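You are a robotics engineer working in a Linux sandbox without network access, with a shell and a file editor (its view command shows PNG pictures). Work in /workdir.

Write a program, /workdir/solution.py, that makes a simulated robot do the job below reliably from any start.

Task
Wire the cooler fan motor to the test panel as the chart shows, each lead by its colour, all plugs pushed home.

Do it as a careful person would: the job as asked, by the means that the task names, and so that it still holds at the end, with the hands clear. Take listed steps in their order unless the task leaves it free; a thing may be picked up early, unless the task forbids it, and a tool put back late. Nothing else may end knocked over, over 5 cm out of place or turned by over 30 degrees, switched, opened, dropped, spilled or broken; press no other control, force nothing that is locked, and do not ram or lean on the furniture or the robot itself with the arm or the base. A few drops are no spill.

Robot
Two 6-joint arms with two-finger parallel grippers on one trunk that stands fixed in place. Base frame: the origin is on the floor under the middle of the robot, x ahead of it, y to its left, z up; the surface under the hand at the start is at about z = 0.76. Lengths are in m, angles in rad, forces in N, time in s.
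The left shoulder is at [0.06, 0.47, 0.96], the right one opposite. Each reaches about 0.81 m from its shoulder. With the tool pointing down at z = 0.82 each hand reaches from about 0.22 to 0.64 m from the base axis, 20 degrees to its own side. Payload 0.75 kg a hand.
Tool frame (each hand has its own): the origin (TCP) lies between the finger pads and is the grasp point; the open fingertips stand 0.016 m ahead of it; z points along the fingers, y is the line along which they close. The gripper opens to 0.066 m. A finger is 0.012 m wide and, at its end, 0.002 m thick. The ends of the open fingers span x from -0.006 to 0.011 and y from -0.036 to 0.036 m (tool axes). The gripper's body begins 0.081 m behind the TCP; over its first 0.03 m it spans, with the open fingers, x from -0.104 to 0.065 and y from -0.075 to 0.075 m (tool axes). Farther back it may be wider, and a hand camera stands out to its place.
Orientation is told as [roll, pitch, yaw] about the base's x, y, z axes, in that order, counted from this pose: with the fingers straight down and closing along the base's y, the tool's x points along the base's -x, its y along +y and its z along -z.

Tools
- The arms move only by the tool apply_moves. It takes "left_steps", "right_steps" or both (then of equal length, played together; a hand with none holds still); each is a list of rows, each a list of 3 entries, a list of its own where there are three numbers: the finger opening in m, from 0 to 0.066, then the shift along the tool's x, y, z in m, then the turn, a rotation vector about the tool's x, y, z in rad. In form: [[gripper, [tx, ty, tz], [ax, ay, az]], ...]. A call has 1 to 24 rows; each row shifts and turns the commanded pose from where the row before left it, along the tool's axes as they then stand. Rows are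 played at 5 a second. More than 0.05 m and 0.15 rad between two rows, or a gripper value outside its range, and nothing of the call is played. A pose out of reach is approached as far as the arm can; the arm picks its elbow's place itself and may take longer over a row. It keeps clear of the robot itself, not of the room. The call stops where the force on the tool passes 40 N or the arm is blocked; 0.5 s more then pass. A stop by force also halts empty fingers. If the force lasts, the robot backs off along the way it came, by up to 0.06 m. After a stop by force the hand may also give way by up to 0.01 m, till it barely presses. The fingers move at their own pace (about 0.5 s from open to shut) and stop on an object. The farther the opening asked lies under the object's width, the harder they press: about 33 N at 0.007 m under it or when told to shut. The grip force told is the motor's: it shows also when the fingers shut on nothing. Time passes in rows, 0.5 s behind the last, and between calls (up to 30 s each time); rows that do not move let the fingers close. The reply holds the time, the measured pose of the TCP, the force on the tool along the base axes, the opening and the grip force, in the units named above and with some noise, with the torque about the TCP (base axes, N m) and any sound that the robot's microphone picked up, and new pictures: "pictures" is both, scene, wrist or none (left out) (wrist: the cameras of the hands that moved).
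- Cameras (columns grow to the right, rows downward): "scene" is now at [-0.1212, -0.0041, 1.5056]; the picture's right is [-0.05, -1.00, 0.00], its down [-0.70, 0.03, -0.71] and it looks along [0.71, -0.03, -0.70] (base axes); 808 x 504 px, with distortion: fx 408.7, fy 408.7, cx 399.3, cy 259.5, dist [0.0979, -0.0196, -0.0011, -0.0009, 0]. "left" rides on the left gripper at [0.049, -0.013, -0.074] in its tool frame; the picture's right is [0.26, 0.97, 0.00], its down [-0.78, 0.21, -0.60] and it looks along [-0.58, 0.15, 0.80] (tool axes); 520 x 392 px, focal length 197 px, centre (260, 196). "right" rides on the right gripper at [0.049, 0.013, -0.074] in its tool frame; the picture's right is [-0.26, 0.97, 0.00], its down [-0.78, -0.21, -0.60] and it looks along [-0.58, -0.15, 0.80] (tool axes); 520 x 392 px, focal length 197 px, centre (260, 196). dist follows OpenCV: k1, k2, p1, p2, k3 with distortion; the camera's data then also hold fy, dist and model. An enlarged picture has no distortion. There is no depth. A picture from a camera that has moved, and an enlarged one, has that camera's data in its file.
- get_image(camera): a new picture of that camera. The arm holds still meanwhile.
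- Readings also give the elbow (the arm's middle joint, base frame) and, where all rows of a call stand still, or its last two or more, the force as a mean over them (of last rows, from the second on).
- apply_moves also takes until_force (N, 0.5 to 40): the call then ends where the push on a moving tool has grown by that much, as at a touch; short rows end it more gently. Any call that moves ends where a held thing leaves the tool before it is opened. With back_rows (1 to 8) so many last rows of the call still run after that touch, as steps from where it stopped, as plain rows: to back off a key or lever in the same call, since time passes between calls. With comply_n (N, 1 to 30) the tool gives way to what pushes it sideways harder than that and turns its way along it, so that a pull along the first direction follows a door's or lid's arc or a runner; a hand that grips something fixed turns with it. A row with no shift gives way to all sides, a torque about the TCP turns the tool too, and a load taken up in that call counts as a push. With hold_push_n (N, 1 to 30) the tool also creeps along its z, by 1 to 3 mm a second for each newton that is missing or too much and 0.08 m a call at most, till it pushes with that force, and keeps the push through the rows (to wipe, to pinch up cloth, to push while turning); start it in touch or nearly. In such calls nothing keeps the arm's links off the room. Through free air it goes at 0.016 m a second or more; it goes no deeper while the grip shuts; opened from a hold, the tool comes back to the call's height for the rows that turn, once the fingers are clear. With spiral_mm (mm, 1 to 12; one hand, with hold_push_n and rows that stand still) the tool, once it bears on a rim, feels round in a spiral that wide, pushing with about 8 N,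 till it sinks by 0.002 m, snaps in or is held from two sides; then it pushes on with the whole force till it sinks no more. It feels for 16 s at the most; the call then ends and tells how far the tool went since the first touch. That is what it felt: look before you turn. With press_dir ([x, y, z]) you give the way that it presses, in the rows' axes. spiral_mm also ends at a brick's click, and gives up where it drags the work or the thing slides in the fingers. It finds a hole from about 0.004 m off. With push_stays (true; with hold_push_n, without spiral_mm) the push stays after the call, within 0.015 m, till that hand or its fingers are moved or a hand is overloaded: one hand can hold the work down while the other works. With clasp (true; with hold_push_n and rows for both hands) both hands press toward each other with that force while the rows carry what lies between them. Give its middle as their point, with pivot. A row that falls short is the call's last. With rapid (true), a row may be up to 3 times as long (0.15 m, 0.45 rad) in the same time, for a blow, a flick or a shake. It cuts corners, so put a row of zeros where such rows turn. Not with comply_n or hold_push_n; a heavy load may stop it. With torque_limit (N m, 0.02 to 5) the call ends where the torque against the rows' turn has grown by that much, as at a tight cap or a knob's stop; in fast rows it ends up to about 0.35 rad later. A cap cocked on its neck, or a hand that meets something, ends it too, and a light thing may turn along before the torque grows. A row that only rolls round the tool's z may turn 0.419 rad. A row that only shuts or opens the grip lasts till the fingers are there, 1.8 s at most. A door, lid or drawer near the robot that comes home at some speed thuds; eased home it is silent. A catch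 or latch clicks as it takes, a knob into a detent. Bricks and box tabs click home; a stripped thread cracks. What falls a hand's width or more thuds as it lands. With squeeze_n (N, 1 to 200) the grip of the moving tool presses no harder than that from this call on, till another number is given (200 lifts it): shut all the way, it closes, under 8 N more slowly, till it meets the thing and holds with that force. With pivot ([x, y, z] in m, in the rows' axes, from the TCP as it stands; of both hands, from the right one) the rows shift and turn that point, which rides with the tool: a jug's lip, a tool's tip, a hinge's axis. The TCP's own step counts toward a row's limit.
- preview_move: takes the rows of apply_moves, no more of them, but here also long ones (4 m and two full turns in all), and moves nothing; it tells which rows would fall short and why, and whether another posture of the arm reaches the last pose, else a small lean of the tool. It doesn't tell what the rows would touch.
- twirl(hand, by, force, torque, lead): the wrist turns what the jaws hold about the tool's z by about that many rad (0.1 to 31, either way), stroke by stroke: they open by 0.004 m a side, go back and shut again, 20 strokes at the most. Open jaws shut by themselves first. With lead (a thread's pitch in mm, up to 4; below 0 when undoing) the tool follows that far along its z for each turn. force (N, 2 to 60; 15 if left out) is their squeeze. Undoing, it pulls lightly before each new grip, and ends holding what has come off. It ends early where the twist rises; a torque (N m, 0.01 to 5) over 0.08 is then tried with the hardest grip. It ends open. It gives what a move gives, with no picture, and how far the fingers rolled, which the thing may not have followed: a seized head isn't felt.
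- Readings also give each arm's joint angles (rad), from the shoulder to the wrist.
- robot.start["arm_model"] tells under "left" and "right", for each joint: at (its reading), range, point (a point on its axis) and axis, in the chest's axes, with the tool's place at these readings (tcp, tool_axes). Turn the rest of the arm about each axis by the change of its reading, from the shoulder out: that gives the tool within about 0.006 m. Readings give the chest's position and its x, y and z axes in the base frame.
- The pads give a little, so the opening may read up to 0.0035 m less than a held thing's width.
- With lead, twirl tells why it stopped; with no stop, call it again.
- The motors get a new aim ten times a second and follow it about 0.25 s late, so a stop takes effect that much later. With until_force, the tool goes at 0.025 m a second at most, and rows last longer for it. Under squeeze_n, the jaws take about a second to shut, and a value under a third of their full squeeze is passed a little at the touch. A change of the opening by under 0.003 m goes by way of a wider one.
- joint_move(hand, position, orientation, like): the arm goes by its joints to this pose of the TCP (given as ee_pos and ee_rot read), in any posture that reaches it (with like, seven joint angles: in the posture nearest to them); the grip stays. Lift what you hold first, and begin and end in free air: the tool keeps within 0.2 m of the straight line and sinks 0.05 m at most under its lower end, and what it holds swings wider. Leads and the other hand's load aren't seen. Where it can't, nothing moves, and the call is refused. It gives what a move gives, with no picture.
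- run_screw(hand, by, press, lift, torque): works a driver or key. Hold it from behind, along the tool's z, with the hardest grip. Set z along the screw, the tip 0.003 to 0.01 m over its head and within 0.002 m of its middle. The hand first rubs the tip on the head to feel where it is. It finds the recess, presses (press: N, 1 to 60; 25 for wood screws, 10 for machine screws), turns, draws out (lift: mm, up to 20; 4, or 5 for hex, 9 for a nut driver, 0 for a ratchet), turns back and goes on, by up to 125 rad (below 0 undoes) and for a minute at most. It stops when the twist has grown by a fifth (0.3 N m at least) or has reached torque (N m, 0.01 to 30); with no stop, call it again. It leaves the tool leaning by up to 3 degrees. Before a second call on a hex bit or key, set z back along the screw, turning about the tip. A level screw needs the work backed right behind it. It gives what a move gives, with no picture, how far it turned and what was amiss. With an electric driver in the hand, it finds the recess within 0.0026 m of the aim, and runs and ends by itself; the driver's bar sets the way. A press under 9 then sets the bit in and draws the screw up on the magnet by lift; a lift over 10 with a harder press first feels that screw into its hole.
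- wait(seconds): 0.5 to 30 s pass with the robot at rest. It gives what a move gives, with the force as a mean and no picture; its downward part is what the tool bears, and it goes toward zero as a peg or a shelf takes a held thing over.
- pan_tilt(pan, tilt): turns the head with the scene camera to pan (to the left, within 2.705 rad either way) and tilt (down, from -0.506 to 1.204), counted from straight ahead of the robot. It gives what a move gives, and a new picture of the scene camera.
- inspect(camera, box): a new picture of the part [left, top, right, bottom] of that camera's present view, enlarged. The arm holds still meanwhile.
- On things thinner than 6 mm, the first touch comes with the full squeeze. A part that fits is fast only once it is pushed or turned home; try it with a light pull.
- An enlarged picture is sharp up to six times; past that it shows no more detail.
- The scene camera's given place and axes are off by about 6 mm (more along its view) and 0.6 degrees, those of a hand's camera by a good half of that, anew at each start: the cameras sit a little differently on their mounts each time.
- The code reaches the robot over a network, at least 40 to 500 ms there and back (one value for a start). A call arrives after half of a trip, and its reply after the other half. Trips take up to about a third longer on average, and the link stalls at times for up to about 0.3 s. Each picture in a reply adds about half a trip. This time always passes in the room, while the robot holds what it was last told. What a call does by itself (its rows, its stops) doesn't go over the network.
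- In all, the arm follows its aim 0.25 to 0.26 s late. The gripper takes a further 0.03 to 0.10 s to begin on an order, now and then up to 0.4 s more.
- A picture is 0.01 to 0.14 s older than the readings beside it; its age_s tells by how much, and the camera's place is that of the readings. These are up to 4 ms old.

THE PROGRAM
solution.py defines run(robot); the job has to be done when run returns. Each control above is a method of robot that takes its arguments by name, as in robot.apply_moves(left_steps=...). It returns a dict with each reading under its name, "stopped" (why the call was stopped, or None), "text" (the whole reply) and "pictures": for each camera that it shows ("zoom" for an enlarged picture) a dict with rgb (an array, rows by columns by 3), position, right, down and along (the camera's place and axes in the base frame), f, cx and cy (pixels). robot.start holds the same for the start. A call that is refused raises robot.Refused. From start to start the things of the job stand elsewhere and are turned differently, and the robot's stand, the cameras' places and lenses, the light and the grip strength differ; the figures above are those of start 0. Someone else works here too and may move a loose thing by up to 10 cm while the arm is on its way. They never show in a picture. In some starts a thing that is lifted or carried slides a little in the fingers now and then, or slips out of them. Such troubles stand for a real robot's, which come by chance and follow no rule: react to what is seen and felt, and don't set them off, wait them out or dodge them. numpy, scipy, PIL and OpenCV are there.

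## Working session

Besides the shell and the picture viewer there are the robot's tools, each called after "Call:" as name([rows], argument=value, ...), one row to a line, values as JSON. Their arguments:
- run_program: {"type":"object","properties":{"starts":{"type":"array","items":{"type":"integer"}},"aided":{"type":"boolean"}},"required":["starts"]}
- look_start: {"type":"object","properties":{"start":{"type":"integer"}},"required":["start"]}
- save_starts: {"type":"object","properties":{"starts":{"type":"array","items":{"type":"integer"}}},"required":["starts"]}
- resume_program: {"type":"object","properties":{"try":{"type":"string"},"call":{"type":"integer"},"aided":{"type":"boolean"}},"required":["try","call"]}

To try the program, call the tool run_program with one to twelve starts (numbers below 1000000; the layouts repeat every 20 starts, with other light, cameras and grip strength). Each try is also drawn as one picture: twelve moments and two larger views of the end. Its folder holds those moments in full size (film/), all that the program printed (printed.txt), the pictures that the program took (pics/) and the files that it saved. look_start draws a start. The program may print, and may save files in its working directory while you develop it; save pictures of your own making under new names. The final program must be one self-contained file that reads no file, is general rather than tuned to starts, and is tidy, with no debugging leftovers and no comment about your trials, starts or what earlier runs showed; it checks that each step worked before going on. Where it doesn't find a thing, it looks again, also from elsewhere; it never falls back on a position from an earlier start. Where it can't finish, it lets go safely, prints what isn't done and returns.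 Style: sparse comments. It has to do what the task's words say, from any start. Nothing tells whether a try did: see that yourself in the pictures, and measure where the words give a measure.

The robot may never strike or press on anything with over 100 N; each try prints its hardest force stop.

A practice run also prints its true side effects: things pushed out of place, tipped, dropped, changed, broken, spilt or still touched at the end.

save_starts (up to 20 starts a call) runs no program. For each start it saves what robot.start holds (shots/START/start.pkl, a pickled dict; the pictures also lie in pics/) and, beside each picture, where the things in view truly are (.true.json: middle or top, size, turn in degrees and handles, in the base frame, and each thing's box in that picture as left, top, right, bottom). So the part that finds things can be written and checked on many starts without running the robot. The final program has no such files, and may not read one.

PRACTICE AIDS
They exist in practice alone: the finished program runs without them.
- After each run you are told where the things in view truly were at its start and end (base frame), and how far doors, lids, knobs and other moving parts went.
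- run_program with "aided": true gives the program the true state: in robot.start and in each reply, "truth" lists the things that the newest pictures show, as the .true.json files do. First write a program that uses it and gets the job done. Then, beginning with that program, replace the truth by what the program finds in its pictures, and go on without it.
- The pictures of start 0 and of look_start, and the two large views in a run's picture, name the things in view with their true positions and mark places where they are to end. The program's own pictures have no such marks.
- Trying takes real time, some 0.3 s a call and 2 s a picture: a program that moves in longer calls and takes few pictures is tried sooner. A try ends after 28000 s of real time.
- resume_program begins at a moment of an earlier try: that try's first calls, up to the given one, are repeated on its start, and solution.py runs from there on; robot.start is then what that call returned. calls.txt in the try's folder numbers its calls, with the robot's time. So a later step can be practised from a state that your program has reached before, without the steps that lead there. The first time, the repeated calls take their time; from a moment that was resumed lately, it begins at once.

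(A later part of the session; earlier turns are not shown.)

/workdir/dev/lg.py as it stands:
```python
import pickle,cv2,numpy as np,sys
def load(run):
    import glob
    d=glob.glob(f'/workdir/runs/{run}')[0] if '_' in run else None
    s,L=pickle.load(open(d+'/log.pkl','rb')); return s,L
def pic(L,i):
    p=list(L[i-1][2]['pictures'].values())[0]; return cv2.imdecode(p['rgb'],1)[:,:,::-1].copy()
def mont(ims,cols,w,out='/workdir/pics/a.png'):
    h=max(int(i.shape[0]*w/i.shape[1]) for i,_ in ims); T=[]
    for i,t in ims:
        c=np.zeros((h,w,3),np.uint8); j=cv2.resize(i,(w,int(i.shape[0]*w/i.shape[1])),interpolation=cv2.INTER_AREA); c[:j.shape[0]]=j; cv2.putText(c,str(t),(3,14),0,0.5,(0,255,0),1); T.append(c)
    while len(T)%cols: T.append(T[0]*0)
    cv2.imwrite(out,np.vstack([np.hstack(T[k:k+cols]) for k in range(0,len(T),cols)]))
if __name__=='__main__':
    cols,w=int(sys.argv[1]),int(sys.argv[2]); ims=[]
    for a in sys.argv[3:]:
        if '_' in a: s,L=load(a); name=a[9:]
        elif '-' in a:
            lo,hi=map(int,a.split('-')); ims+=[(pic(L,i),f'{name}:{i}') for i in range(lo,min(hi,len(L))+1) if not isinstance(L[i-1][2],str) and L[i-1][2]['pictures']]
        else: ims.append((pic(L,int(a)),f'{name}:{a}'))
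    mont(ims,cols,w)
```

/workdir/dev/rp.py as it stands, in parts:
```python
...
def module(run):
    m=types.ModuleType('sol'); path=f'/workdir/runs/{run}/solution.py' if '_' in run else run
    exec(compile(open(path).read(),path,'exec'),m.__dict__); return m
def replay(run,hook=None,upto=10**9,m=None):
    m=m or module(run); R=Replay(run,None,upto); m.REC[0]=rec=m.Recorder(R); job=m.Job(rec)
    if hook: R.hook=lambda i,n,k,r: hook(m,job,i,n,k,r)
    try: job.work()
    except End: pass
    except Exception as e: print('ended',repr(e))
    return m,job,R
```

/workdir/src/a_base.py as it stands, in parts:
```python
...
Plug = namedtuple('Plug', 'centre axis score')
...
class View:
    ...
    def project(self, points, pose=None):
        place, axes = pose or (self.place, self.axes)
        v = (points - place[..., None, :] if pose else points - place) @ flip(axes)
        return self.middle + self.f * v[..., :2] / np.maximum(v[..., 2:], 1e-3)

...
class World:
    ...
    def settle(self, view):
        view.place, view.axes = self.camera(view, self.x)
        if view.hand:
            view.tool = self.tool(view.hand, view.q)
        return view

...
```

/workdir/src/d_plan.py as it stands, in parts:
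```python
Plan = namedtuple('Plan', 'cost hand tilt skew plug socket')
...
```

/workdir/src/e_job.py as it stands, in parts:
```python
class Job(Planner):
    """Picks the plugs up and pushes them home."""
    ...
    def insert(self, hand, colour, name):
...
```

Call:
run_program(starts=[12,2,13,8,6], aided=true)

```text
start 12: the program ran to its end; ended at 520 s after 357 calls; force stops 0; side effects: none; picture: runs/014_start12/film.png
truly, at the start (base frame, m): red test lead middle [0.364, -0.352, 0.763]; red banana plug middle [0.32, -0.265, 0.766], turned 12.0 degrees; red banana plug middle [0.363, -0.255, 0.766], turned 12.0 degrees; yellow test lead middle [0.341, 0.46, 0.762]; yellow banana plug middle [0.376, 0.323, 0.766], turned 23.0 degrees; yellow banana plug middle [0.416, 0.34, 0.766], turned 23.0 degrees; blue test lead middle [0.53, 0.47, 0.762]; blue banana plug middle [0.497, 0.353, 0.766], turned -6.0 degrees; blue banana plug middle [0.541, 0.349, 0.766], turned -6.0 degrees; black test lead middle [0.493, -0.353, 0.763]; black banana plug middle [0.527, -0.253, 0.766], turned -32.0 degrees; black banana plug middle [0.565, -0.275, 0.766], turned -32.0 degrees; wiring chart middle [0.532, -0.057, 0.926], turned -95.0 degrees; fan test panel middle [0.513, -0.055, 0.797], turned -95.0 degrees; cooler fan motor middle [0.508, 0.198, 0.843], turned -89.0 degrees; binding thread reel middle [0.605, -0.38, 0.785], turned 90.0 degrees
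truly, at the end (base frame, m): red test lead middle [0.339, -0.122, 0.784]; red banana plug middle [0.433, -0.111, 0.802], turned -72.0 degrees; red banana plug middle [0.429, -0.152, 0.802], turned 6.0 degrees; yellow test lead middle [0.32, 0.085, 0.773]; yellow banana plug middle [0.437, -0.069, 0.802], turned -97.0 degrees; yellow banana plug middle [0.43, 0.236, 0.802], turned -178.0 degrees; blue test lead middle [0.332, 0.084, 0.778]; blue banana plug middle [0.441, -0.027, 0.802], turned 155.0 degrees; blue banana plug middle [0.43, 0.195, 0.802], turned -173.0 degrees; black test lead middle [0.341, 0.104, 0.782]; black banana plug middle [0.431, 0.156, 0.802], turned -90.0 degrees; black banana plug middle [0.449, 0.057, 0.802], turned 84.0 degrees; oil can middle [0.6, -0.51, 0.853], turned 90.0 degrees; cooler fan motor middle [0.508, 0.198, 0.843], turned -89.0 degrees; binding thread reel middle [0.605, -0.38, 0.785], turned 90.0 degrees
truly, parts that move: grey motor shaft turns from 0 (shut) to 360 (open) degrees: 0.1 at the start, 0.1 to 0.1 on the way, 0.1 at the end
COM is not where it was seen

start 2: the program ran to its end; ended at 586 s after 356 calls; force stops 0; side effects: tr red lead is still touched; tr yellow lead is still touched; picture: runs/014_start2/film.png
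truly, at the start (base frame, m): red test lead middle [0.25, -0.328, 0.763]; red banana plug middle [0.247, -0.231, 0.766], turned -13.0 degrees; red banana plug middle [0.29, -0.24, 0.766], turned -13.0 degrees; yellow test lead middle [0.249, 0.434, 0.762]; yellow banana plug middle [0.243, 0.293, 0.766], turned 6.0 degrees; yellow banana plug middle [0.286, 0.298, 0.766], turned 6.0 degrees; blue test lead middle [0.401, 0.42, 0.762]; blue banana plug middle [0.411, 0.299, 0.766], turned 14.0 degrees; blue banana plug middle [0.453, 0.31, 0.766], turned 14.0 degrees; black test lead middle [0.453, -0.386, 0.763]; black banana plug middle [0.387, -0.303, 0.766], turned 26.0 degrees; black banana plug middle [0.426, -0.284, 0.766], turned 26.0 degrees; wiring chart middle [0.41, -0.084, 0.926], turned -90.0 degrees; cooler fan motor middle [0.376, 0.146, 0.843], turned -88.0 degrees; fan test panel middle [0.391, -0.084, 0.797], turned -90.0 degrees; green motor cover middle [0.575, 0.125, 0.778], turned 90.0 degrees
truly, at the end (base frame, m): red test lead middle [0.229, -0.205, 0.784]; red banana plug middle [0.316, -0.146, 0.802], turned 80.0 degrees; red banana plug middle [0.309, -0.288, 0.767], turned 72.0 degrees; yellow test lead middle [0.213, 0.046, 0.809]; yellow banana plug middle [0.316, -0.104, 0.802], turned 90.0 degrees; yellow banana plug middle [0.297, 0.183, 0.802], turned -105.0 degrees; blue test lead middle [0.182, 0.143, 0.665]; blue banana plug middle [0.299, 0.143, 0.802], turned -106.0 degrees; black test lead middle [0.197, 0.003, 0.71]; black banana plug middle [0.316, 0.022, 0.802], turned -65.0 degrees; oil can middle [0.501, -0.512, 0.853], turned 90.0 degrees; binding thread reel middle [0.505, -0.38, 0.785], turned 90.0 degrees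; cooler fan motor middle [0.376, 0.146, 0.843], turned -88.0 degrees; wiring chart middle [0.41, -0.084, 0.926], turned -90.0 degrees; blue lead wire middle [0.571, -0.47, 0.761]
truly, parts that move: grey motor shaft turns from 0 (shut) to 360 (open) degrees: 0.1 at the start, 0.1 to 0.1 on the way, 0.1 at the end
the plug cannot be brought to OUT as it is held
no loose blue plug is to be seen
no loose blue plug is to be seen
no loose blue plug is to be seen
no loose black plug is to be seen
no loose black plug is to be seen
no loose black plug is to be seen
the plug cannot be brought to L as it is held
the plug cannot be brought to L as it is held
the plug cannot be brought to L as it is held
Not done: the blue lead is not plugged into 2.5 uF.
Not done: the black lead is not plugged into COM.
Not done: the red lead is not plugged into L.

start 13: the program ran to its end; ended at 524 s after 287 calls; force stops 0; side effects: tr yellow lead is still touched; picture: runs/014_start13/film.png
truly, at the start (base frame, m): red test lead middle [0.274, -0.39, 0.763]; red banana plug middle [0.269, -0.293, 0.766], turned -12.0 degrees; red banana plug middle [0.312, -0.3, 0.766], turned -12.0 degrees; yellow test lead middle [0.305, 0.463, 0.762]; yellow banana plug middle [0.258, 0.33, 0.766], turned -11.0 degrees; yellow banana plug middle [0.301, 0.322, 0.766], turned -11.0 degrees; blue test lead middle [0.429, 0.456, 0.762]; blue banana plug middle [0.407, 0.337, 0.766], turned -1.0 degrees; blue banana plug middle [0.451, 0.336, 0.766], turned -1.0 degrees; black test lead middle [0.373, -0.346, 0.763]; black banana plug middle [0.364, -0.24, 0.766], turned -8.0 degrees; black banana plug middle [0.407, -0.245, 0.766], turned -8.0 degrees; wiring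 chart middle [0.426, -0.037, 0.926], turned -86.0 degrees; cooler fan motor middle [0.4, 0.204, 0.843], turned -84.0 degrees; fan test panel middle [0.406, -0.038, 0.797], turned -86.0 degrees; green motor cover middle [0.575, 0.125, 0.778], turned 90.0 degrees
truly, at the end (base frame, m): red test lead middle [0.246, -0.133, 0.783]; red banana plug middle [0.337, -0.106, 0.802], turned -74.0 degrees; red banana plug middle [0.339, -0.148, 0.802], turned 78.0 degrees; yellow test lead middle [0.222, 0.068, 0.793]; yellow banana plug middle [0.334, -0.065, 0.802], turned 95.0 degrees; yellow banana plug middle [0.318, 0.236, 0.802], turned -119.0 degrees; blue test lead middle [0.191, 0.192, 0.681]; blue banana plug middle [0.322, 0.196, 0.802], turned -86.0 degrees; black test lead middle [0.2, 0.052, 0.712]; black banana plug middle [0.325, 0.061, 0.802], turned -69.0 degrees; oil can middle [0.5, -0.51, 0.853], turned 90.0 degrees; binding thread reel middle [0.505, -0.38, 0.785], turned 90.0 degrees; cooler fan motor middle [0.4, 0.204, 0.843], turned -84.0 degrees; blue lead wire middle [0.571, -0.47, 0.761]
truly, parts that move: grey motor shaft turns from 0 (shut) to 360 (open) degrees: 0.1 at the start, 0.1 to 0.1 on the way, 0.1 at the end
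no loose blue plug is to be seen
no loose blue plug is to be seen
no loose blue plug is to be seen
no loose black plug is to be seen
no loose black plug is to be seen
no loose black plug is to be seen
Not done: the blue lead is not plugged into 2.5 uF.
Not done: the black lead is not plugged into COM.

start 8: the program ran to its end; ended at 614 s after 449 calls; force stops 0; side effects: none; picture: runs/014_start8/film.png
truly, at the start (base frame, m): red test lead middle [0.4, -0.41, 0.763]; red banana plug middle [0.335, -0.338, 0.766], turned 28.0 degrees; red banana plug middle [0.373, -0.316, 0.766], turned 28.0 degrees; yellow test lead middle [0.397, 0.283, 0.762]; yellow banana plug middle [0.349, 0.15, 0.766], turned -12.0 degrees; yellow banana plug middle [0.392, 0.142, 0.766], turned -12.0 degrees; blue test lead middle [0.459, 0.415, 0.762]; blue banana plug middle [0.462, 0.294, 0.766], turned 11.0 degrees; blue banana plug middle [0.505, 0.303, 0.766], turned 11.0 degrees; black test lead middle [0.619, -0.447, 0.763]; black banana plug middle [0.546, -0.369, 0.766], turned 29.0 degrees; black banana plug middle [0.584, -0.347, 0.766], turned 29.0 degrees; wiring chart middle [0.553, -0.096, 0.926], turned -89.0 degrees; fan test panel middle [0.534, -0.096, 0.797], turned -89.0 degrees; cooler fan motor middle [0.525, 0.148, 0.843], turned -95.0 degrees; binding thread reel middle [0.605, -0.43, 0.785], turned 90.0 degrees
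truly, at the end (base frame, m): red test lead middle [0.369, -0.184, 0.784]; red banana plug middle [0.461, -0.161, 0.802], turned 69.0 degrees; red banana plug middle [0.462, -0.203, 0.802], turned 85.0 degrees; yellow test lead middle [0.345, 0.034, 0.778]; yellow banana plug middle [0.459, -0.119, 0.802], turned 92.0 degrees; yellow banana plug middle [0.456, 0.188, 0.802], turned 99.0 degrees; blue test lead middle [0.354, 0.035, 0.78]; blue banana plug middle [0.458, -0.077, 0.802], turned 92.0 degrees; blue banana plug middle [0.455, 0.148, 0.802], turned 131.0 degrees; black test lead middle [0.334, -0.023, 0.776]; black banana plug middle [0.369, 0.045, 0.766], turned -86.0 degrees; black banana plug middle [0.456, 0.007, 0.802], turned 54.0 degrees; oil can middle [0.6, -0.561, 0.853], turned 90.0 degrees; binding thread reel middle [0.605, -0.43, 0.785], turned 91.0 degrees
truly, parts that move: grey motor shaft turns from 0 (shut) to 360 (open) degrees: 0.1 at the start, 0.1 to 0.1 on the way, 0.1 at the end
COM is not where it was seen
the black plug did not go into COM
COM is not where it was seen
Not done: the black lead is not plugged into COM.

start 6: the program ran to its end; ended at 498 s after 339 calls; force stops 0; side effects: none; picture: runs/014_start6/film.png
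truly, at the start (base frame, m): red test lead middle [0.331, -0.378, 0.763]; red banana plug middle [0.307, -0.284, 0.766], turned -1.0 degrees; red banana plug middle [0.351, -0.283, 0.766], turned -1.0 degrees; yellow test lead middle [0.411, 0.431, 0.762]; yellow banana plug middle [0.313, 0.33, 0.766], turned -36.0 degrees; yellow banana plug middle [0.348, 0.304, 0.766], turned -31.0 degrees; blue test lead middle [0.478, 0.459, 0.764]; blue banana plug middle [0.459, 0.34, 0.766], turned -6.0 degrees; blue banana plug middle [0.494, 0.339, 0.766], turned 1.0 degrees; black test lead middle [0.497, -0.343, 0.763]; black banana plug middle [0.471, -0.24, 0.766], turned 1.0 degrees; black banana plug middle [0.515, -0.238, 0.766], turned 1.0 degrees; wiring chart middle [0.483, -0.034, 0.926], turned -86.0 degrees; fan test panel middle [0.463, -0.036, 0.797], turned -86.0 degrees; cooler fan motor middle [0.465, 0.185, 0.843], turned -90.0 degrees; binding thread reel middle [0.555, -0.38, 0.785], turned 90.0 degrees
truly, at the end (base frame, m): red test lead middle [0.304, -0.132, 0.783]; red banana plug middle [0.394, -0.104, 0.802], turned 2.0 degrees; red banana plug middle [0.397, -0.146, 0.802], turned 46.0 degrees; yellow test lead middle [0.273, 0.081, 0.774]; yellow banana plug middle [0.39, -0.062, 0.802], turned -87.0 degrees; yellow banana plug middle [0.387, 0.225, 0.802], turned -100.0 degrees; blue test lead middle [0.283, 0.083, 0.778]; blue banana plug middle [0.387, -0.021, 0.802], turned -86.0 degrees; blue banana plug middle [0.388, 0.185, 0.802], turned 104.0 degrees; black test lead middle [0.255, 0.044, 0.772]; black banana plug middle [0.277, 0.146, 0.766], turned -44.0 degrees; black banana plug middle [0.381, 0.063, 0.802], turned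 90.0 degrees; oil can middle [0.55, -0.51, 0.853], turned 90.0 degrees; binding thread reel middle [0.555, -0.38, 0.785], turned 90.0 degrees; cooler fan motor middle [0.465, 0.185, 0.843], turned -90.0 degrees
truly, parts that move: grey motor shaft turns from 0 (shut) to 360 (open) degrees: 0.1 at the start, 0.1 to 0.1 on the way, 0.1 at the end
the black plug is not where it was seen
the black plug is not where it was seen
the black plug is not where it was seen
Not done: the black lead is not plugged into COM.
```

```bash
cd /workdir; cat > dev/pk.sh <<'E'
#!/bin/sh
grep -h "PEEK\|> pick\|push\|SETBACK" /workdir/runs/$1/trace.txt | grep -v "spot SETB" | sed 's/Plug(\[ *\([^ ]*\)  *\([^ ]*\)  *[^]]*\],\[ *\([^ ]*\)  *\([^ ]*\)  *[^]]*\]/P(\1 \2|\3 \4/; s/  */ /g; s/PEEK //; s/Plan(//' | cut -c1-110
E
chmod +x dev/pk.sh; for s in 12 2; do echo == $s; dev/pk.sh 014_start$s; done; for s in 13 8 6; do echo == $s; dev/pk.sh 014_start$s | grep -v "lifted\|touch"; done
```

```text
== 12
 23 > pick (yellow, 0.5 left t16 s0 P(413.9 344.7|0.39 -0.92,0.91) RUN))
 34 lifted tcp (381,413,548) yaw -56 tilt 70 (356,499,44|6|120)
 38 hanging tcp (409,-26,548) yaw -46 tilt 79 (407,-92,40|11|142)
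 40 touch tcp (394,14,459) yaw -15 tilt 60 (335,-7,14|59|162)
 42 laid tcp (345,122,401) yaw -6 tilt 60 (329,-5,9|73|-170)
 44 waiting tcp (350,236,180) yaw 1 tilt 15 (328,-3,6|90|-166)
 64 push (left, RUN, 0.0000, 0.0003) -> True
 70 > pick (yellow, 0.4 left t26 s0 P(327.6 4.2|0.47 -0.88,1.00) OUT))
 99 push (left, OUT, -0.1745, 0.0003) -> True
 105 > pick (blue, 0.6 left t21 s0 P(543.6 352.1|-0.11 -0.99,1.00) START))
 116 lifted tcp (545,423,473) yaw -85 tilt 80 (516,382,53|13|103)
 120 hanging tcp (412,14,468) yaw -36 tilt 49 (358,13,54|6|151)
 122 touch tcp (394,50,376) yaw -5 tilt 49 (353,67,20|43|-157)
 124 laid tcp (332,154,324) yaw -5 tilt 60 (352,81,9|73|-131)
 126 waiting tcp (350,195,182) yaw 0 tilt 19 (351,83,6|90|-131)
 145 push (left, START, 0.0000, 0.0003) -> True
 151 > pick (blue, 0.3 left t26 s0 P(352.8 89.4|0.86 -0.52,1.00) 2.5 uF))
 180 push (left, 2.5 uF, 0.0000, 0.0003) -> True
 186 > pick (black, 0.8 right t26 s0 P(561.5 -278.4|0.53 0.85,0.93) N))
 197 lifted tcp (521,-351,400) yaw 59 tilt 59 (521,-323,57|14|49)
 201 hanging tcp (409,131,400) yaw 44 tilt 69 (383,124,51|5|38)
 203 touch tcp (375,108,307) yaw 14 tilt 69 (348,81,21|39|-33)
 205 laid tcp (272,46,250) yaw -5 tilt 70 (340,87,9|73|-79)
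 207 waiting tcp (363,61,181) yaw -6 tilt 25 (341,90,9|74|-89)
 227 push (right, N, 0.3491, 0.0003) -> True
 233 > pick (black, 1.0 left t16 s-12 P(421.1 126.1|1. 0.07,0.92) COM))
 244 insert SETBACK COM is not where it was seen
 252 > pick (black, 0.6 left t31 s-12 P(380.2 125.4|0.94 0.33,0.96) COM))
 282 push (left, COM, 0.0000, 0.0003) -> True
 288 > pick (red, 0.8 right t26 s0 P(317.6 -267.7|-0.22 0.98,1.00) IN))
 317 push (right, IN, 0.0000, 0.0003) -> True
 323 > pick (red, 0.3 right t26 s0 P(360.5 -211.8|0.69 -0.72,1.00) L))
 351 push (right, L, 0.0000, 0.0003) -> True
== 2
 23 > pick (yellow, 0.6 left t16 s0 P(288.8 302.4|0.11 -0.99,0.93) RUN))
 34 lifted tcp (284,377,547) yaw -72 tilt 70 (277,376,35|5|110)
 38 hanging tcp (287,-52,549) yaw -41 tilt 70 (261,-92,44|8|145)
 40 touch tcp (270,-13,459) yaw -10 tilt 59 (237,-26,16|55|176)
 42 laid tcp (212,90,398) yaw 0 tilt 60 (236,-25,9|72|-156)
 44 waiting tcp (220,178,182) yaw 1 tilt 16 (234,-27,10|71|171)
 64 push (left, RUN, 0.0000, 0.0003) -> True
 70 > pick (yellow, 1.0 left t26 s0 P(260.6 -3.7|0.15 -0.99,0.96) OUT))
 78 approach SETBACK the plug cannot be brought to OUT as it is held
 78 insert SETBACK the plug cannot be brought to OUT as it is held
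 86 > pick (yellow, 1.0 left t26 s0 P(480.8 264.4|0.92 -0.39,1.00) OUT))
 110 push (left, OUT, -0.1745, 0.0003) -> False
 127 push (left, OUT, -0.1745, 0.0008) -> False
 150 push (left, OUT, -0.1745, -0.0010) -> True
 156 > pick (blue, 0.7 left t21 s0 P(457.3 314.2|0.25 -0.97,0.95) START))
 167 lifted tcp (438,390,468) yaw -75 tilt 70 (429,316,58|18|118)
 171 hanging tcp (287,-23,468) yaw -31 tilt 49 (185,117,83|28|137)
 173 touch tcp (267,12,378) yaw 0 tilt 59 (205,133,51|75|36)
 175 laid tcp (195,106,319) yaw 0 tilt 70 (206,138,8|76|4)
 177 waiting tcp (220,139,183) yaw 1 tilt 20 (205,138,6|90|-24)
 198 push (left, START, 0.0000, 0.0003) -> True
 213 > pick (black, 1.1 right t26 s0 P(429.3 -285.9|-0.46 0.89,0.96) N))
 225 lifted tcp (458,-357,401) yaw 106 tilt 69 (422,-350,53|13|95)
 229 hanging tcp (277,81,398) yaw 29 tilt 50 (182,-26,71|21|37)
 231 touch tcp (246,59,308) yaw 0 tilt 60 (176,-16,-25|2|-6)
 233 laid tcp (143,0,247) yaw 0 tilt 70 (174,13,-97|3|44)
 235 waiting tcp (235,25,183) yaw 0 tilt 25 (174,13,-141|4|9)
 256 push (right, N, 0.0000, 0.0003) -> True
 271 > pick (red, 1.6 right t26 s24 P(247.8 -233.9|0.2 0.98,0.99) IN))
 302 push (right, IN, 0.0000, 0.0003) -> True
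 308 > pick (red, 1.0 right t26 s0 P(303.1 -209.3|1. 0.09,0.88) L))
 316 approach SETBACK the plug cannot be brought to L as it is held
 316 insert SETBACK the plug cannot be brought to L as it is held
 324 > pick (red, 0.5 right t26 s12 P(306.6 -284.3|0.8 -0.6,0.95) L))
 332 approach SETBACK the plug cannot be brought to L as it is held
 332 insert SETBACK the plug cannot be brought to L as it is held
 340 > pick (red, 0.4 right t26 s0 P(306.3 -238.3|0.96 -0.29,0.91) L))
 348 approach SETBACK the plug cannot be brought to L as it is held
 348 insert SETBACK the plug cannot be brought to L as it is held
== 13
 23 > pick (yellow, 0.7 left t16 s0 P(309. 325.4|-0.18 -0.98,1.00) RUN))
 38 hanging tcp (306,-27,549) yaw -36 tilt 70 (257,-73,45|9|149)
 42 laid tcp (238,118,399) yaw 4 tilt 69 (263,24,9|73|-137)
 44 waiting tcp (247,226,183) yaw 5 tilt 15 (259,20,9|75|-168)
 63 push (left, RUN, 0.0000, 0.0003) -> True
 69 > pick (yellow, 0.9 left t26 s12 P(295.1 54.9|0.44 -0.9,0.99) OUT))
 97 push (left, OUT, -0.1745, 0.0003) -> True
 103 > pick (blue, 0.7 left t21 s0 P(460.9 340.8|-0.02 -1.,0.99) START))
 119 hanging tcp (303,12,467) yaw -16 tilt 50 (183,130,75|25|163)
 123 laid tcp (218,149,322) yaw 3 tilt 70 (187,146,-102|2|-174)
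 125 waiting tcp (251,185,182) yaw 4 tilt 18 (181,175,-216|2|-171)
 145 push (left, START, 0.1745, 0.0003) -> True
 160 > pick (black, 0.7 right t26 s0 P(411.3 -247.8|0.14 0.99,0.94) N))
 175 hanging tcp (304,130,398) yaw 43 tilt 60 (212,21,70|27|51)
 179 laid tcp (174,35,245) yaw 4 tilt 70 (204,14,8|78|-168)
 181 waiting tcp (243,60,191) yaw 5 tilt 25 (196,0,6|90|-160)
 202 push (right, N, 0.0000, 0.0003) -> True
 217 > pick (red, 1.0 right t26 s12 P(271.6 -295.|0.18 0.98,0.90) IN))
 247 push (right, IN, 0.0000, 0.0003) -> True
 253 > pick (red, 0.3 right t26 s0 P(298. -230.6|0.76 -0.65,0.98) L))
 281 push (right, L, 0.0000, 0.0003) -> True
== 8
 23 > pick (yellow, 0.8 left t21 s12 P(391.5 140.9|-0.2 -0.98,0.98) RUN))
 37 hanging tcp (425,-55,547) yaw -49 tilt 79 (423,13,38|6|128)
 41 laid tcp (358,92,399) yaw 1 tilt 60 (392,3,9|73|-127)
 43 waiting tcp (373,197,186) yaw -5 tilt 21 (393,8,6|90|-131)
 62 push (left, RUN, 0.0000, 0.0003) -> True
 68 > pick (yellow, 1.2 left t31 s0 P(394.9 10.7|0.69 -0.72,1.00) OUT))
 94 push (left, OUT, -0.5236, 0.0003) -> False
 110 push (left, OUT, -0.5236, 0.0008) -> False
 123 push (left, OUT, -0.5236, -0.0010) -> False
 142 push (left, OUT, -0.5236, 0.0020) -> True
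 148 > pick (blue, 0.5 left t21 s0 P(506. 301.6|0.18 -0.98,0.97) START))
 163 hanging tcp (427,-42,469) yaw -29 tilt 70 (391,-16,48|0|153)
 167 laid tcp (344,95,318) yaw 1 tilt 70 (369,-2,9|73|-150)
 169 waiting tcp (366,157,182) yaw -5 tilt 21 (368,-1,6|90|-148)
 189 push (left, START, 0.0000, 0.0003) -> True
 195 > pick (blue, 0.6 left t26 s0 P(372.5 3.5|0.63 -0.77,1.00) 2.5 uF))
 223 push (left, 2.5 uF, -0.3491, 0.0003) -> True
 229 > pick (black, 0.9 right t26 s-12 P(580.6 -353.9|-0.5 0.86,0.96) N))
 244 hanging tcp (418,79,397) yaw 41 tilt 59 (383,59,45|3|36)
 248 laid tcp (292,-19,247) yaw 0 tilt 59 (351,51,8|75|-65)
 250 waiting tcp (375,1,188) yaw 1 tilt 25 (351,50,8|79|-66)
 270 push (right, N, 0.0000, 0.0003) -> True
 276 > pick (black, 0.3 left t21 s0 P(388.9 83.4|0.89 0.45,0.95) COM))
 286 insert SETBACK COM is not where it was seen
 294 > pick (black, 0.3 left t26 s0 P(323.3 163.6|0.7 0.71,0.96) COM))
 325 push (left, COM, 0.0000, 0.0003) -> False
 349 push (left, COM, 0.0000, 0.0008) -> False
 354 insert SETBACK the black plug did not go into COM
 362 > pick (black, 0.2 left t26 s0 P(381.1 88.3|1. 0.08,0.96) COM))
 372 insert SETBACK COM is not where it was seen
 380 > pick (red, 0.8 right t26 s0 P(332.1 -343.2|-0.49 0.87,1.00) IN))
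 409 push (right, IN, 0.0000, 0.0003) -> True
 415 > pick (red, 0.3 right t26 s0 P(391.6 -256.|0.73 -0.68,1.00) L))
 443 push (right, L, 0.0000, 0.0003) -> True
== 6
 23 > pick (yellow, 0.7 left t16 s0 P(350.1 307.9|-0.48 -0.88,1.00) RUN))
 38 hanging tcp (359,-26,550) yaw -35 tilt 70 (285,-50,46|8|151)
 42 laid tcp (294,123,399) yaw 4 tilt 60 (283,-11,8|75|-171)
 44 waiting tcp (311,223,182) yaw 0 tilt 18 (282,-9,6|90|-167)
 63 push (left, RUN, 0.0000, 0.0003) -> True
 69 > pick (yellow, 0.5 left t26 s0 P(285. -2.9|0.47 -0.88,1.00) OUT))
 97 push (left, OUT, -0.1745, 0.0003) -> True
 103 > pick (blue, 0.7 left t21 s0 P(495.8 345.2|-0.01 -1.,1.00) START))
 118 hanging tcp (358,15,463) yaw -25 tilt 49 (323,35,49|3|157)
 122 laid tcp (268,150,319) yaw 4 tilt 69 (277,46,9|73|-159)
 124 waiting tcp (309,187,184) yaw 0 tilt 20 (276,48,6|90|-155)
 143 push (left, START, 0.0000, 0.0003) -> True
 149 > pick (blue, 0.8 left t26 s0 P(281.9 53.|0.63 -0.78,0.99) 2.5 uF))
 174 push (left, 2.5 uF, 0.0000, 0.0003) -> False
 194 push (left, 2.5 uF, 0.0000, 0.0008) -> True
 200 > pick (black, 0.7 right t26 s0 P(521.1 -237.9|-0.04 1.,0.99) N))
 215 hanging tcp (362,123,400) yaw 44 tilt 59 (326,96,48|3|38)
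 219 laid tcp (220,40,249) yaw 4 tilt 70 (255,89,11|67|-46)
 221 waiting tcp (305,57,185) yaw 5 tilt 24 (255,87,9|72|-49)
 242 push (right, N, 0.0000, 0.0003) -> True
 248 > pick (black, 0.9 left t16 s0 P(277.1 145.6|0.69 0.72,0.71) COM))
 250 pick SETBACK the black plug is not where it was seen
 254 > pick (black, 0.9 left t16 s0 P(277.1 145.6|0.69 0.72,0.71) COM))
 256 pick SETBACK the black plug is not where it was seen
 260 > pick (black, 0.9 left t16 s0 P(277.1 145.6|0.69 0.72,0.71) COM))
 264 pick SETBACK the black plug is not where it was seen
 270 > pick (red, 0.7 right t26 s0 P(312.6 -283.9|-0.02 1.,1.00) IN))
 300 push (right, IN, 0.0000, 0.0003) -> True
 306 > pick (red, 0.3 right t26 s0 P(336.1 -227.|0.72 -0.69,1.00) L))
 333 push (right, L, 0.0000, 0.0003) -> True
```

```bash
cd /workdir; python3 dev/lg.py 3 520 014_start2 167 171 173 177 229 231 014_start13 44 119 175
```

```text
(no output)
```

View /workdir/pics/a.png

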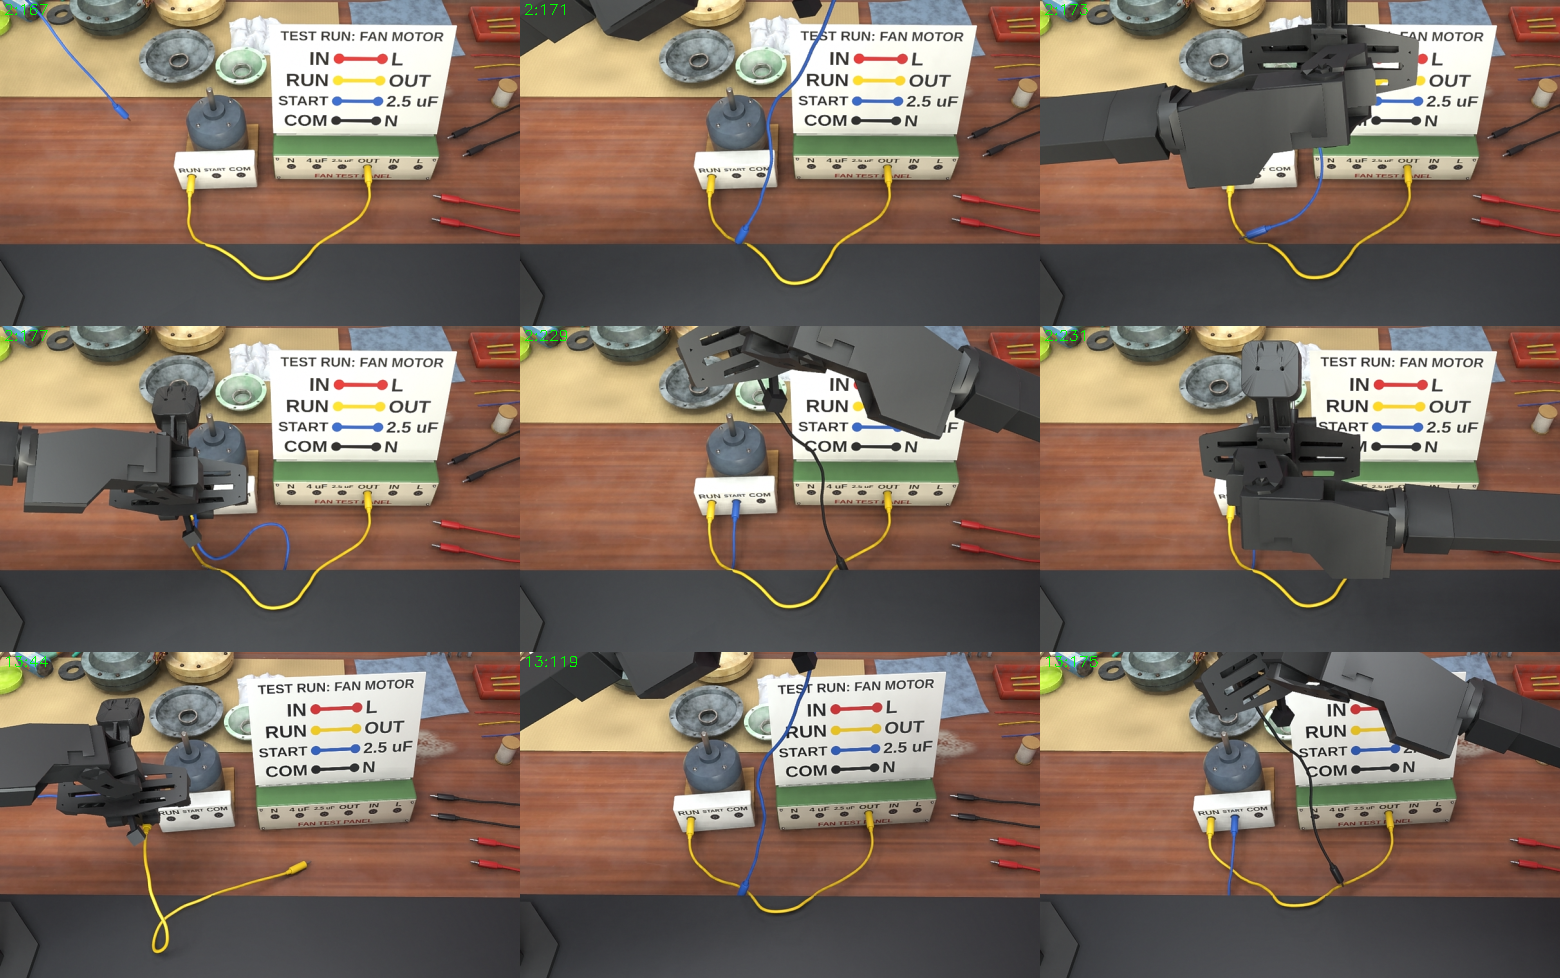

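```bash
cd /workdir; python3 - <<'E'
import sys; sys.path.insert(0,'dev')
from lg import *
for run in ('013_start13','013_start2','014_start2','014_start13','014_start6','014_start12'):
    s,L=load(run); T={}
    for n,k,r in L[-3:]:
        for t in r.get('truth',[]):
            if 'test lead' in t['name']: T[t['name'][:3]]=t
    print(run)
    for k,t in T.items(): print('  ',k,t['centre'],(np.array(t['corners'])*1000).astype(int).tolist(),t['top_z'])
ims=[]
s,L=load('013_start13'); ims.append((pic(L,len(L)-2),'013')); 
for i in (8,10,15): ims.append((pic(L,i),i))
s,L=load('014_start13')
for i in range(44,50):
    if L[i-1][2]['pictures'] and L[i-1][0]=='get_image': ims.append((pic(L,i),i))
ims.append((pic(L,len(L)-2),'014'))
mont(ims,3,500)
E
```

```text
013_start13
   red [0.246, -0.134, 0.784] [[192, -124, 765], [196, -156, 765], [315, -150, 803], [313, -108, 802]] 0.803
   yel [0.218, 0.075, 0.772] [[149, 96, 748], [163, 31, 753], [310, -66, 802], [295, 233, 801]] 0.802
   blu [0.25, 0.113, 0.774] [[264, -2, 790], [307, -24, 802], [321, 260, 766], [321, 260, 766]] 0.802
   bla [0.373, -0.346, 0.763] [[351, -408, 762], [382, -409, 762], [404, -269, 766], [361, -264, 766]] 0.766
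013_start2
   red [0.22, -0.176, 0.811] [[172, -164, 837], [175, -201, 834], [280, -198, 775], [291, -146, 802]] 0.841
   yel [0.198, 0.018, 0.76] [[125, 40, 734], [127, -10, 731], [292, -104, 802], [280, 172, 766]] 0.802
   blu [0.229, 0.051, 0.784] [[289, 203, 766], [223, -39, 813], [292, -62, 802], [289, 203, 766]] 0.817
   bla [0.453, -0.386, 0.763] [[398, -325, 766], [470, -450, 762], [496, -433, 762], [437, -305, 766]] 0.766
014_start2
   red [0.229, -0.205, 0.784] [[179, -221, 785], [287, -278, 769], [292, -146, 802], [187, -188, 800]] 0.802
   yel [0.213, 0.046, 0.809] [[190, 158, 816], [253, -92, 794], [292, -104, 802], [273, 182, 802]] 0.85
   blu [0.182, 0.143, 0.665] [[165, 130, 482], [275, 142, 802], [275, 142, 802], [156, 161, 663]] 0.802
   bla [0.197, 0.003, 0.71] [[162, -8, 701], [162, -12, 719], [292, 22, 802], [292, 22, 802]] 0.802
014_start13
   red [0.246, -0.133, 0.783] [[192, -121, 764], [195, -154, 764], [315, -150, 802], [313, -108, 802]] 0.802
   yel [0.222, 0.068, 0.793] [[228, 188, 780], [233, -52, 775], [310, -66, 802], [294, 233, 802]] 0.827
   blu [0.191, 0.192, 0.681] [[156, 199, 668], [298, 194, 802], [298, 194, 802], [155, 201, 684]] 0.802
   bla [0.2, 0.052, 0.712] [[164, 46, 701], [163, 43, 719], [301, 59, 802], [301, 59, 802]] 0.802
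014_start6
   red [0.304, -0.132, 0.783] [[249, -122, 765], [253, -154, 765], [373, -148, 801], [370, -106, 801]] 0.801
   yel [0.273, 0.081, 0.774] [[280, 188, 780], [298, -36, 786], [366, -64, 802], [363, 225, 802]] 0.802
   blu [0.283, 0.083, 0.778] [[233, 115, 759], [227, 58, 756], [363, -22, 802], [364, 185, 802]] 0.802
   bla [0.255, 0.044, 0.772] [[205, 12, 756], [240, -9, 769], [357, 61, 802], [260, 129, 766]] 0.802
014_start12
   red [0.339, -0.122, 0.784] [[285, -136, 767], [405, -150, 801], [409, -108, 802], [286, -103, 767]] 0.802
   yel [0.32, 0.085, 0.773] [[328, 198, 781], [347, -33, 787], [413, -66, 802], [406, 235, 802]] 0.802
   blu [0.332, 0.084, 0.778] [[279, 109, 757], [278, 56, 757], [417, -25, 801], [406, 195, 802]] 0.802
   bla [0.341, 0.104, 0.782] [[287, 123, 766], [294, 76, 763], [425, 59, 802], [407, 155, 802]] 0.802
```

View /workdir/pics/a.png

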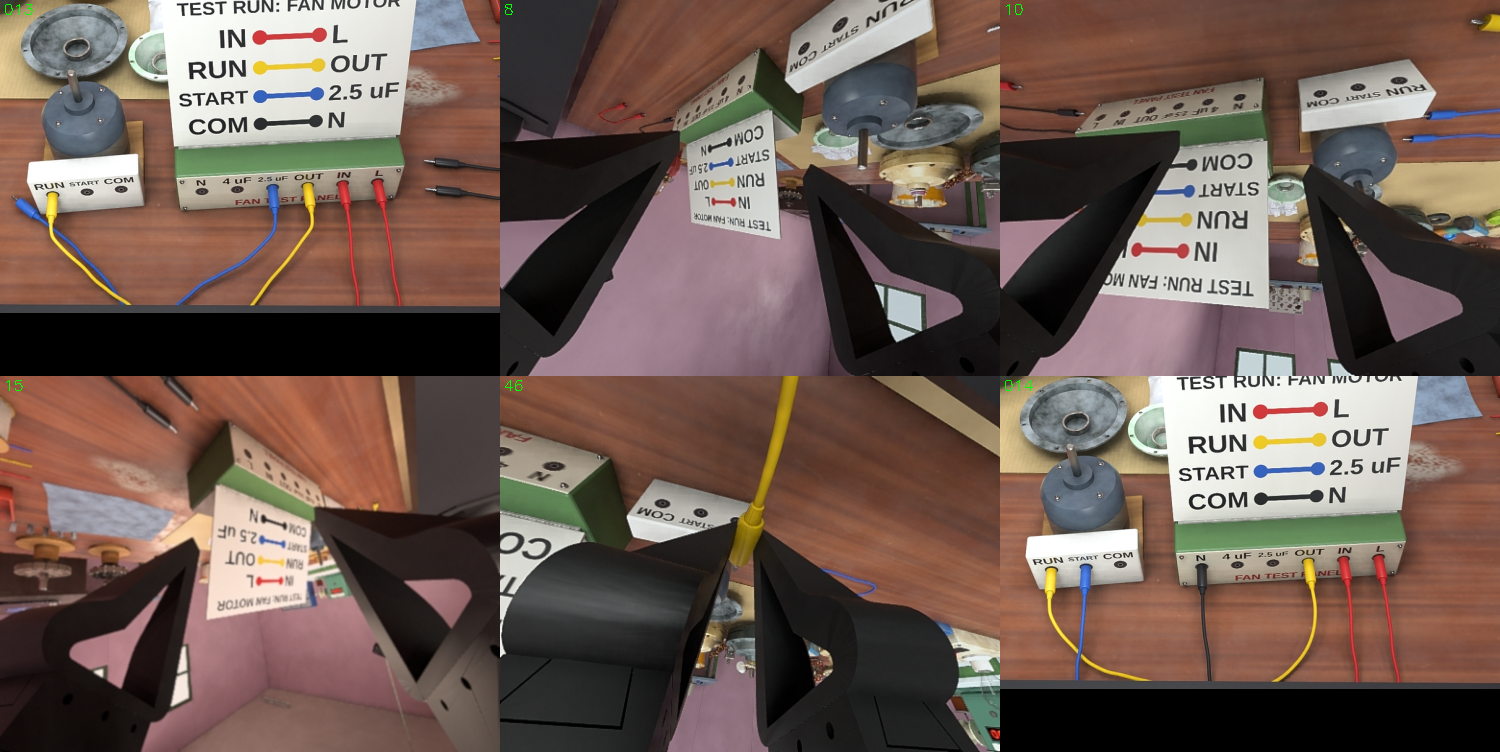

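```bash
cd /workdir/dev; cat > p1.py <<'E'
from rp import *
m=module('013_start13'); V=[]
g=m.Job.glance
def glance(s,h):
    v=g(s,h); V.append(v); return v
m.Job.glance=glance
m,job,R=replay('013_start13',upto=21,m=m)
ims=[]
for v in (V[0],V[3]):
    job.world.settle(v); im=cv2.resize(v.image.astype(np.uint8)[:,:,::-1],None,fx=3,fy=3,interpolation=cv2.INTER_CUBIC)
    im=(255*(im/255)**0.5).astype(np.uint8); print(v.place)
    for x,z,c in ((.18,.82,(0,0,255)),(.18,.78,(0,255,0)),(.18,.76,(255,0,0)),(.18,.74,(0,255,255)),(.2,.76,(255,0,255))):
        P=np.array([[x,y,z] for y in np.arange(-.6,.6,.03)]); ok=(P-v.place)@v.axes[2]>0.05
        for u in v.project(P[ok]): cv2.circle(im,tuple((u*3+1).astype(int).tolist()),2,c,-1)
    ims.append((im[:600,:600] if v.hand=='left' else im[:600,-600:],v.hand))
mont(ims,2,600)
E
python3 p1.py
```

```text
[0.1918 0.2531 1.0109]
[ 0.227  -0.3333  1.0137]
```

View /workdir/pics/a.png

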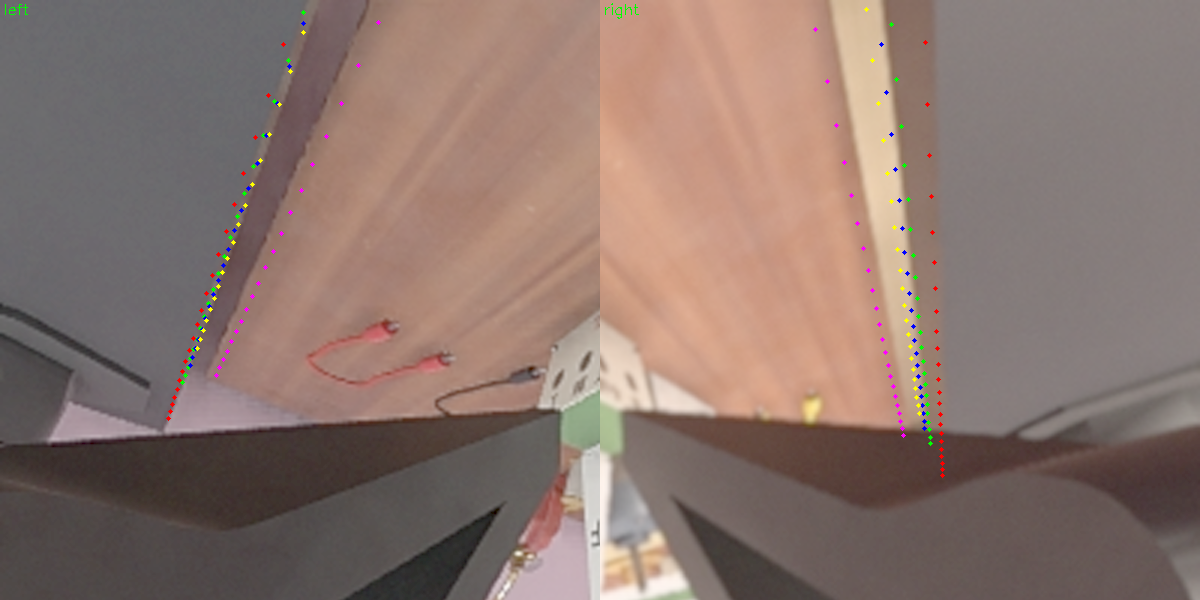

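```bash
cd /workdir; cat > dev/pu.py <<'E'
import sys,re,glob
# compact view of pushes: pu.py run [all]
for f in sorted(glob.glob('/workdir/runs/%s*/trace.txt'%sys.argv[1])):
    buf=[];pre=[]
    for l in open(f):
        m=re.search(r'tip \[(.*?)\] F \[(.*?)\] \[(.*?)\]',l)
        if m: buf.append(([float(x) for x in m[1].split()],[float(x) for x in m[2].split()],m[3]))
        elif 'fit_disc' in l: pre.append(l.strip()[-7:-3])
        elif '  push (' in l:
            ok='True' in l
            if not ok or len(sys.argv)>2:
                print(f.split('/')[3][9:],' '.join(l.split()),'share',pre[-2:])
                k=[b for b in buf[:-1]]; k=k if len(k)<11 else k[:1]+k[2:-6:2]+k[-6:]
                print('    '+' | '.join('%.0f %.1f %.1f:%.0f %.0f %.0f'%(*b[0],*b[1]) for b in k),buf[0][2],buf[-1][2])
            buf=[]
E
python3 dev/pu.py 014
```

```text
2 110 push (left, OUT, -0.1745, 0.0003) -> False share ['0.80', '0.52']
    -6 -0.1 1.8:-2 7 4 | -4 1.0 0.0:-4 12 2 | -2 0.6 0.3:-3 9 1 | 1 1.0 -0.8:-4 13 3 | 1 -2.7 -1.2:-5 14 2 | 1 -1.9 -2.7:1 -9 1 | 1 0.3 -6.6:-1 -10 -3 91 90
2 127 push (left, OUT, -0.1745, 0.0008) -> False share ['0.50', '0.67']
    -7 0.5 0.7:-4 12 2 | -4 0.7 0.2:-5 13 2 | -1 0.2 0.7:-4 13 2 | 0 -1.6 0.5:-5 14 2 | 0 -1.7 0.0:-0 -5 1 | 0 -1.8 -0.5:-2 1 1 | 1 -0.8 -1.1:-3 -9 2 | 1 -0.7 -1.2:-1 -13 1 | 0 0.6 -3.2:-0 -16 -1 | 0 0.9 -3.1:-2 -12 -3 91 91
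6 174 push (left, 2.5 uF, 0.0000, 0.0003) -> False share ['0.57', '0.45']
    -5 -0.2 1.3:-4 12 1 | -2 0.7 -0.0:-4 13 2 | -0 -1.6 0.5:-5 13 2 | 0 -1.6 0.3:-3 11 1 | 1 -0.9 -0.6:-1 -6 2 | 1 -0.7 -1.3:-2 -6 3 | 1 -0.6 -1.3:-1 -11 0 | 1 -0.6 -1.2:-3 -2 0 | 1 -0.5 -1.2:0 -12 -0 90 91
8 94 push (left, OUT, -0.5236, 0.0003) -> False share ['0.47', '0.42']
    -5 -0.1 -0.4:-7 14 2 | -3 -0.8 -0.1:-6 13 2 | -0 0.6 -0.2:-6 10 2 | 1 -0.5 0.8:-7 14 3 | 1 -0.8 0.0:-11 20 6 | 2 -1.1 -0.3:-10 12 5 | 1 -1.0 -0.5:-7 2 3 | 1 -1.5 -1.0:-2 -5 5 | 1 -1.5 -1.8:2 -13 2 | 1 -0.6 -2.1:4 -15 -1 91 92
8 110 push (left, OUT, -0.5236, 0.0008) -> False share ['0.42', '0.47']
    -5 1.1 0.5:-6 13 3 | -2 -0.9 2.0:-7 14 2 | 1 -0.5 1.0:-5 9 2 | 1 -0.8 0.6:-10 17 3 | 1 -1.0 0.5:-7 10 4 | 1 -1.1 0.5:-9 7 3 | 1 -1.0 0.5:-6 4 4 | 2 -1.2 0.3:-10 10 4 | 1 -1.1 0.3:-4 -1 4 91 90
8 123 push (left, OUT, -0.5236, -0.0010) -> False share ['0.37', '0.40']
    -4 0.5 0.9:-4 7 2 | -2 1.0 -2.2:-6 12 2 | -0 -1.3 -1.2:-8 15 2 | -0 -2.1 -1.5:-7 13 3 | -0 -2.2 -1.6:-3 0 0 | 0 -0.5 -6.6:3 -13 -1 90 90
8 325 push (left, COM, 0.0000, 0.0003) -> False share ['0.57', '0.55']
    -6 0.0 0.5:-6 6 2 | 0 0.1 0.1:-6 6 1 | 3 -0.3 0.7:-7 6 1 | 4 -0.6 0.3:-12 6 3 | 4 -0.9 0.1:-21 8 4 | 4 -1.0 0.1:-21 7 5 | 4 -1.0 -0.0:-20 2 6 | 4 -1.2 -0.1:-24 3 7 | 6 -2.4 0.8:-27 5 3 | 7 -2.8 1.5:-28 6 3 | 10 -4.3 2.7:-28 5 3 80 76
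8 349 push (left, COM, 0.0000, 0.0008) -> False share ['0.25', '0.30']
    -6 -1.9 0.5:-5 4 2 | -1 -0.5 1.3:-6 6 2 | 5 -1.5 0.8:-8 7 1 | 7 -1.8 0.1:-8 8 1 | 8 -2.2 -0.3:-14 7 3 | 8 -2.3 -0.2:-15 3 4 | 8 -2.4 -0.2:-22 5 1 | 8 -2.6 -0.3:-18 -2 4 | 8 -2.7 -0.3:-26 5 3 | 9 -3.4 -0.2:-23 -0 4 | 10 -3.6 -0.3:-22 -4 4 | 12 -2.2 0.2:1 0 -1 78 75
```

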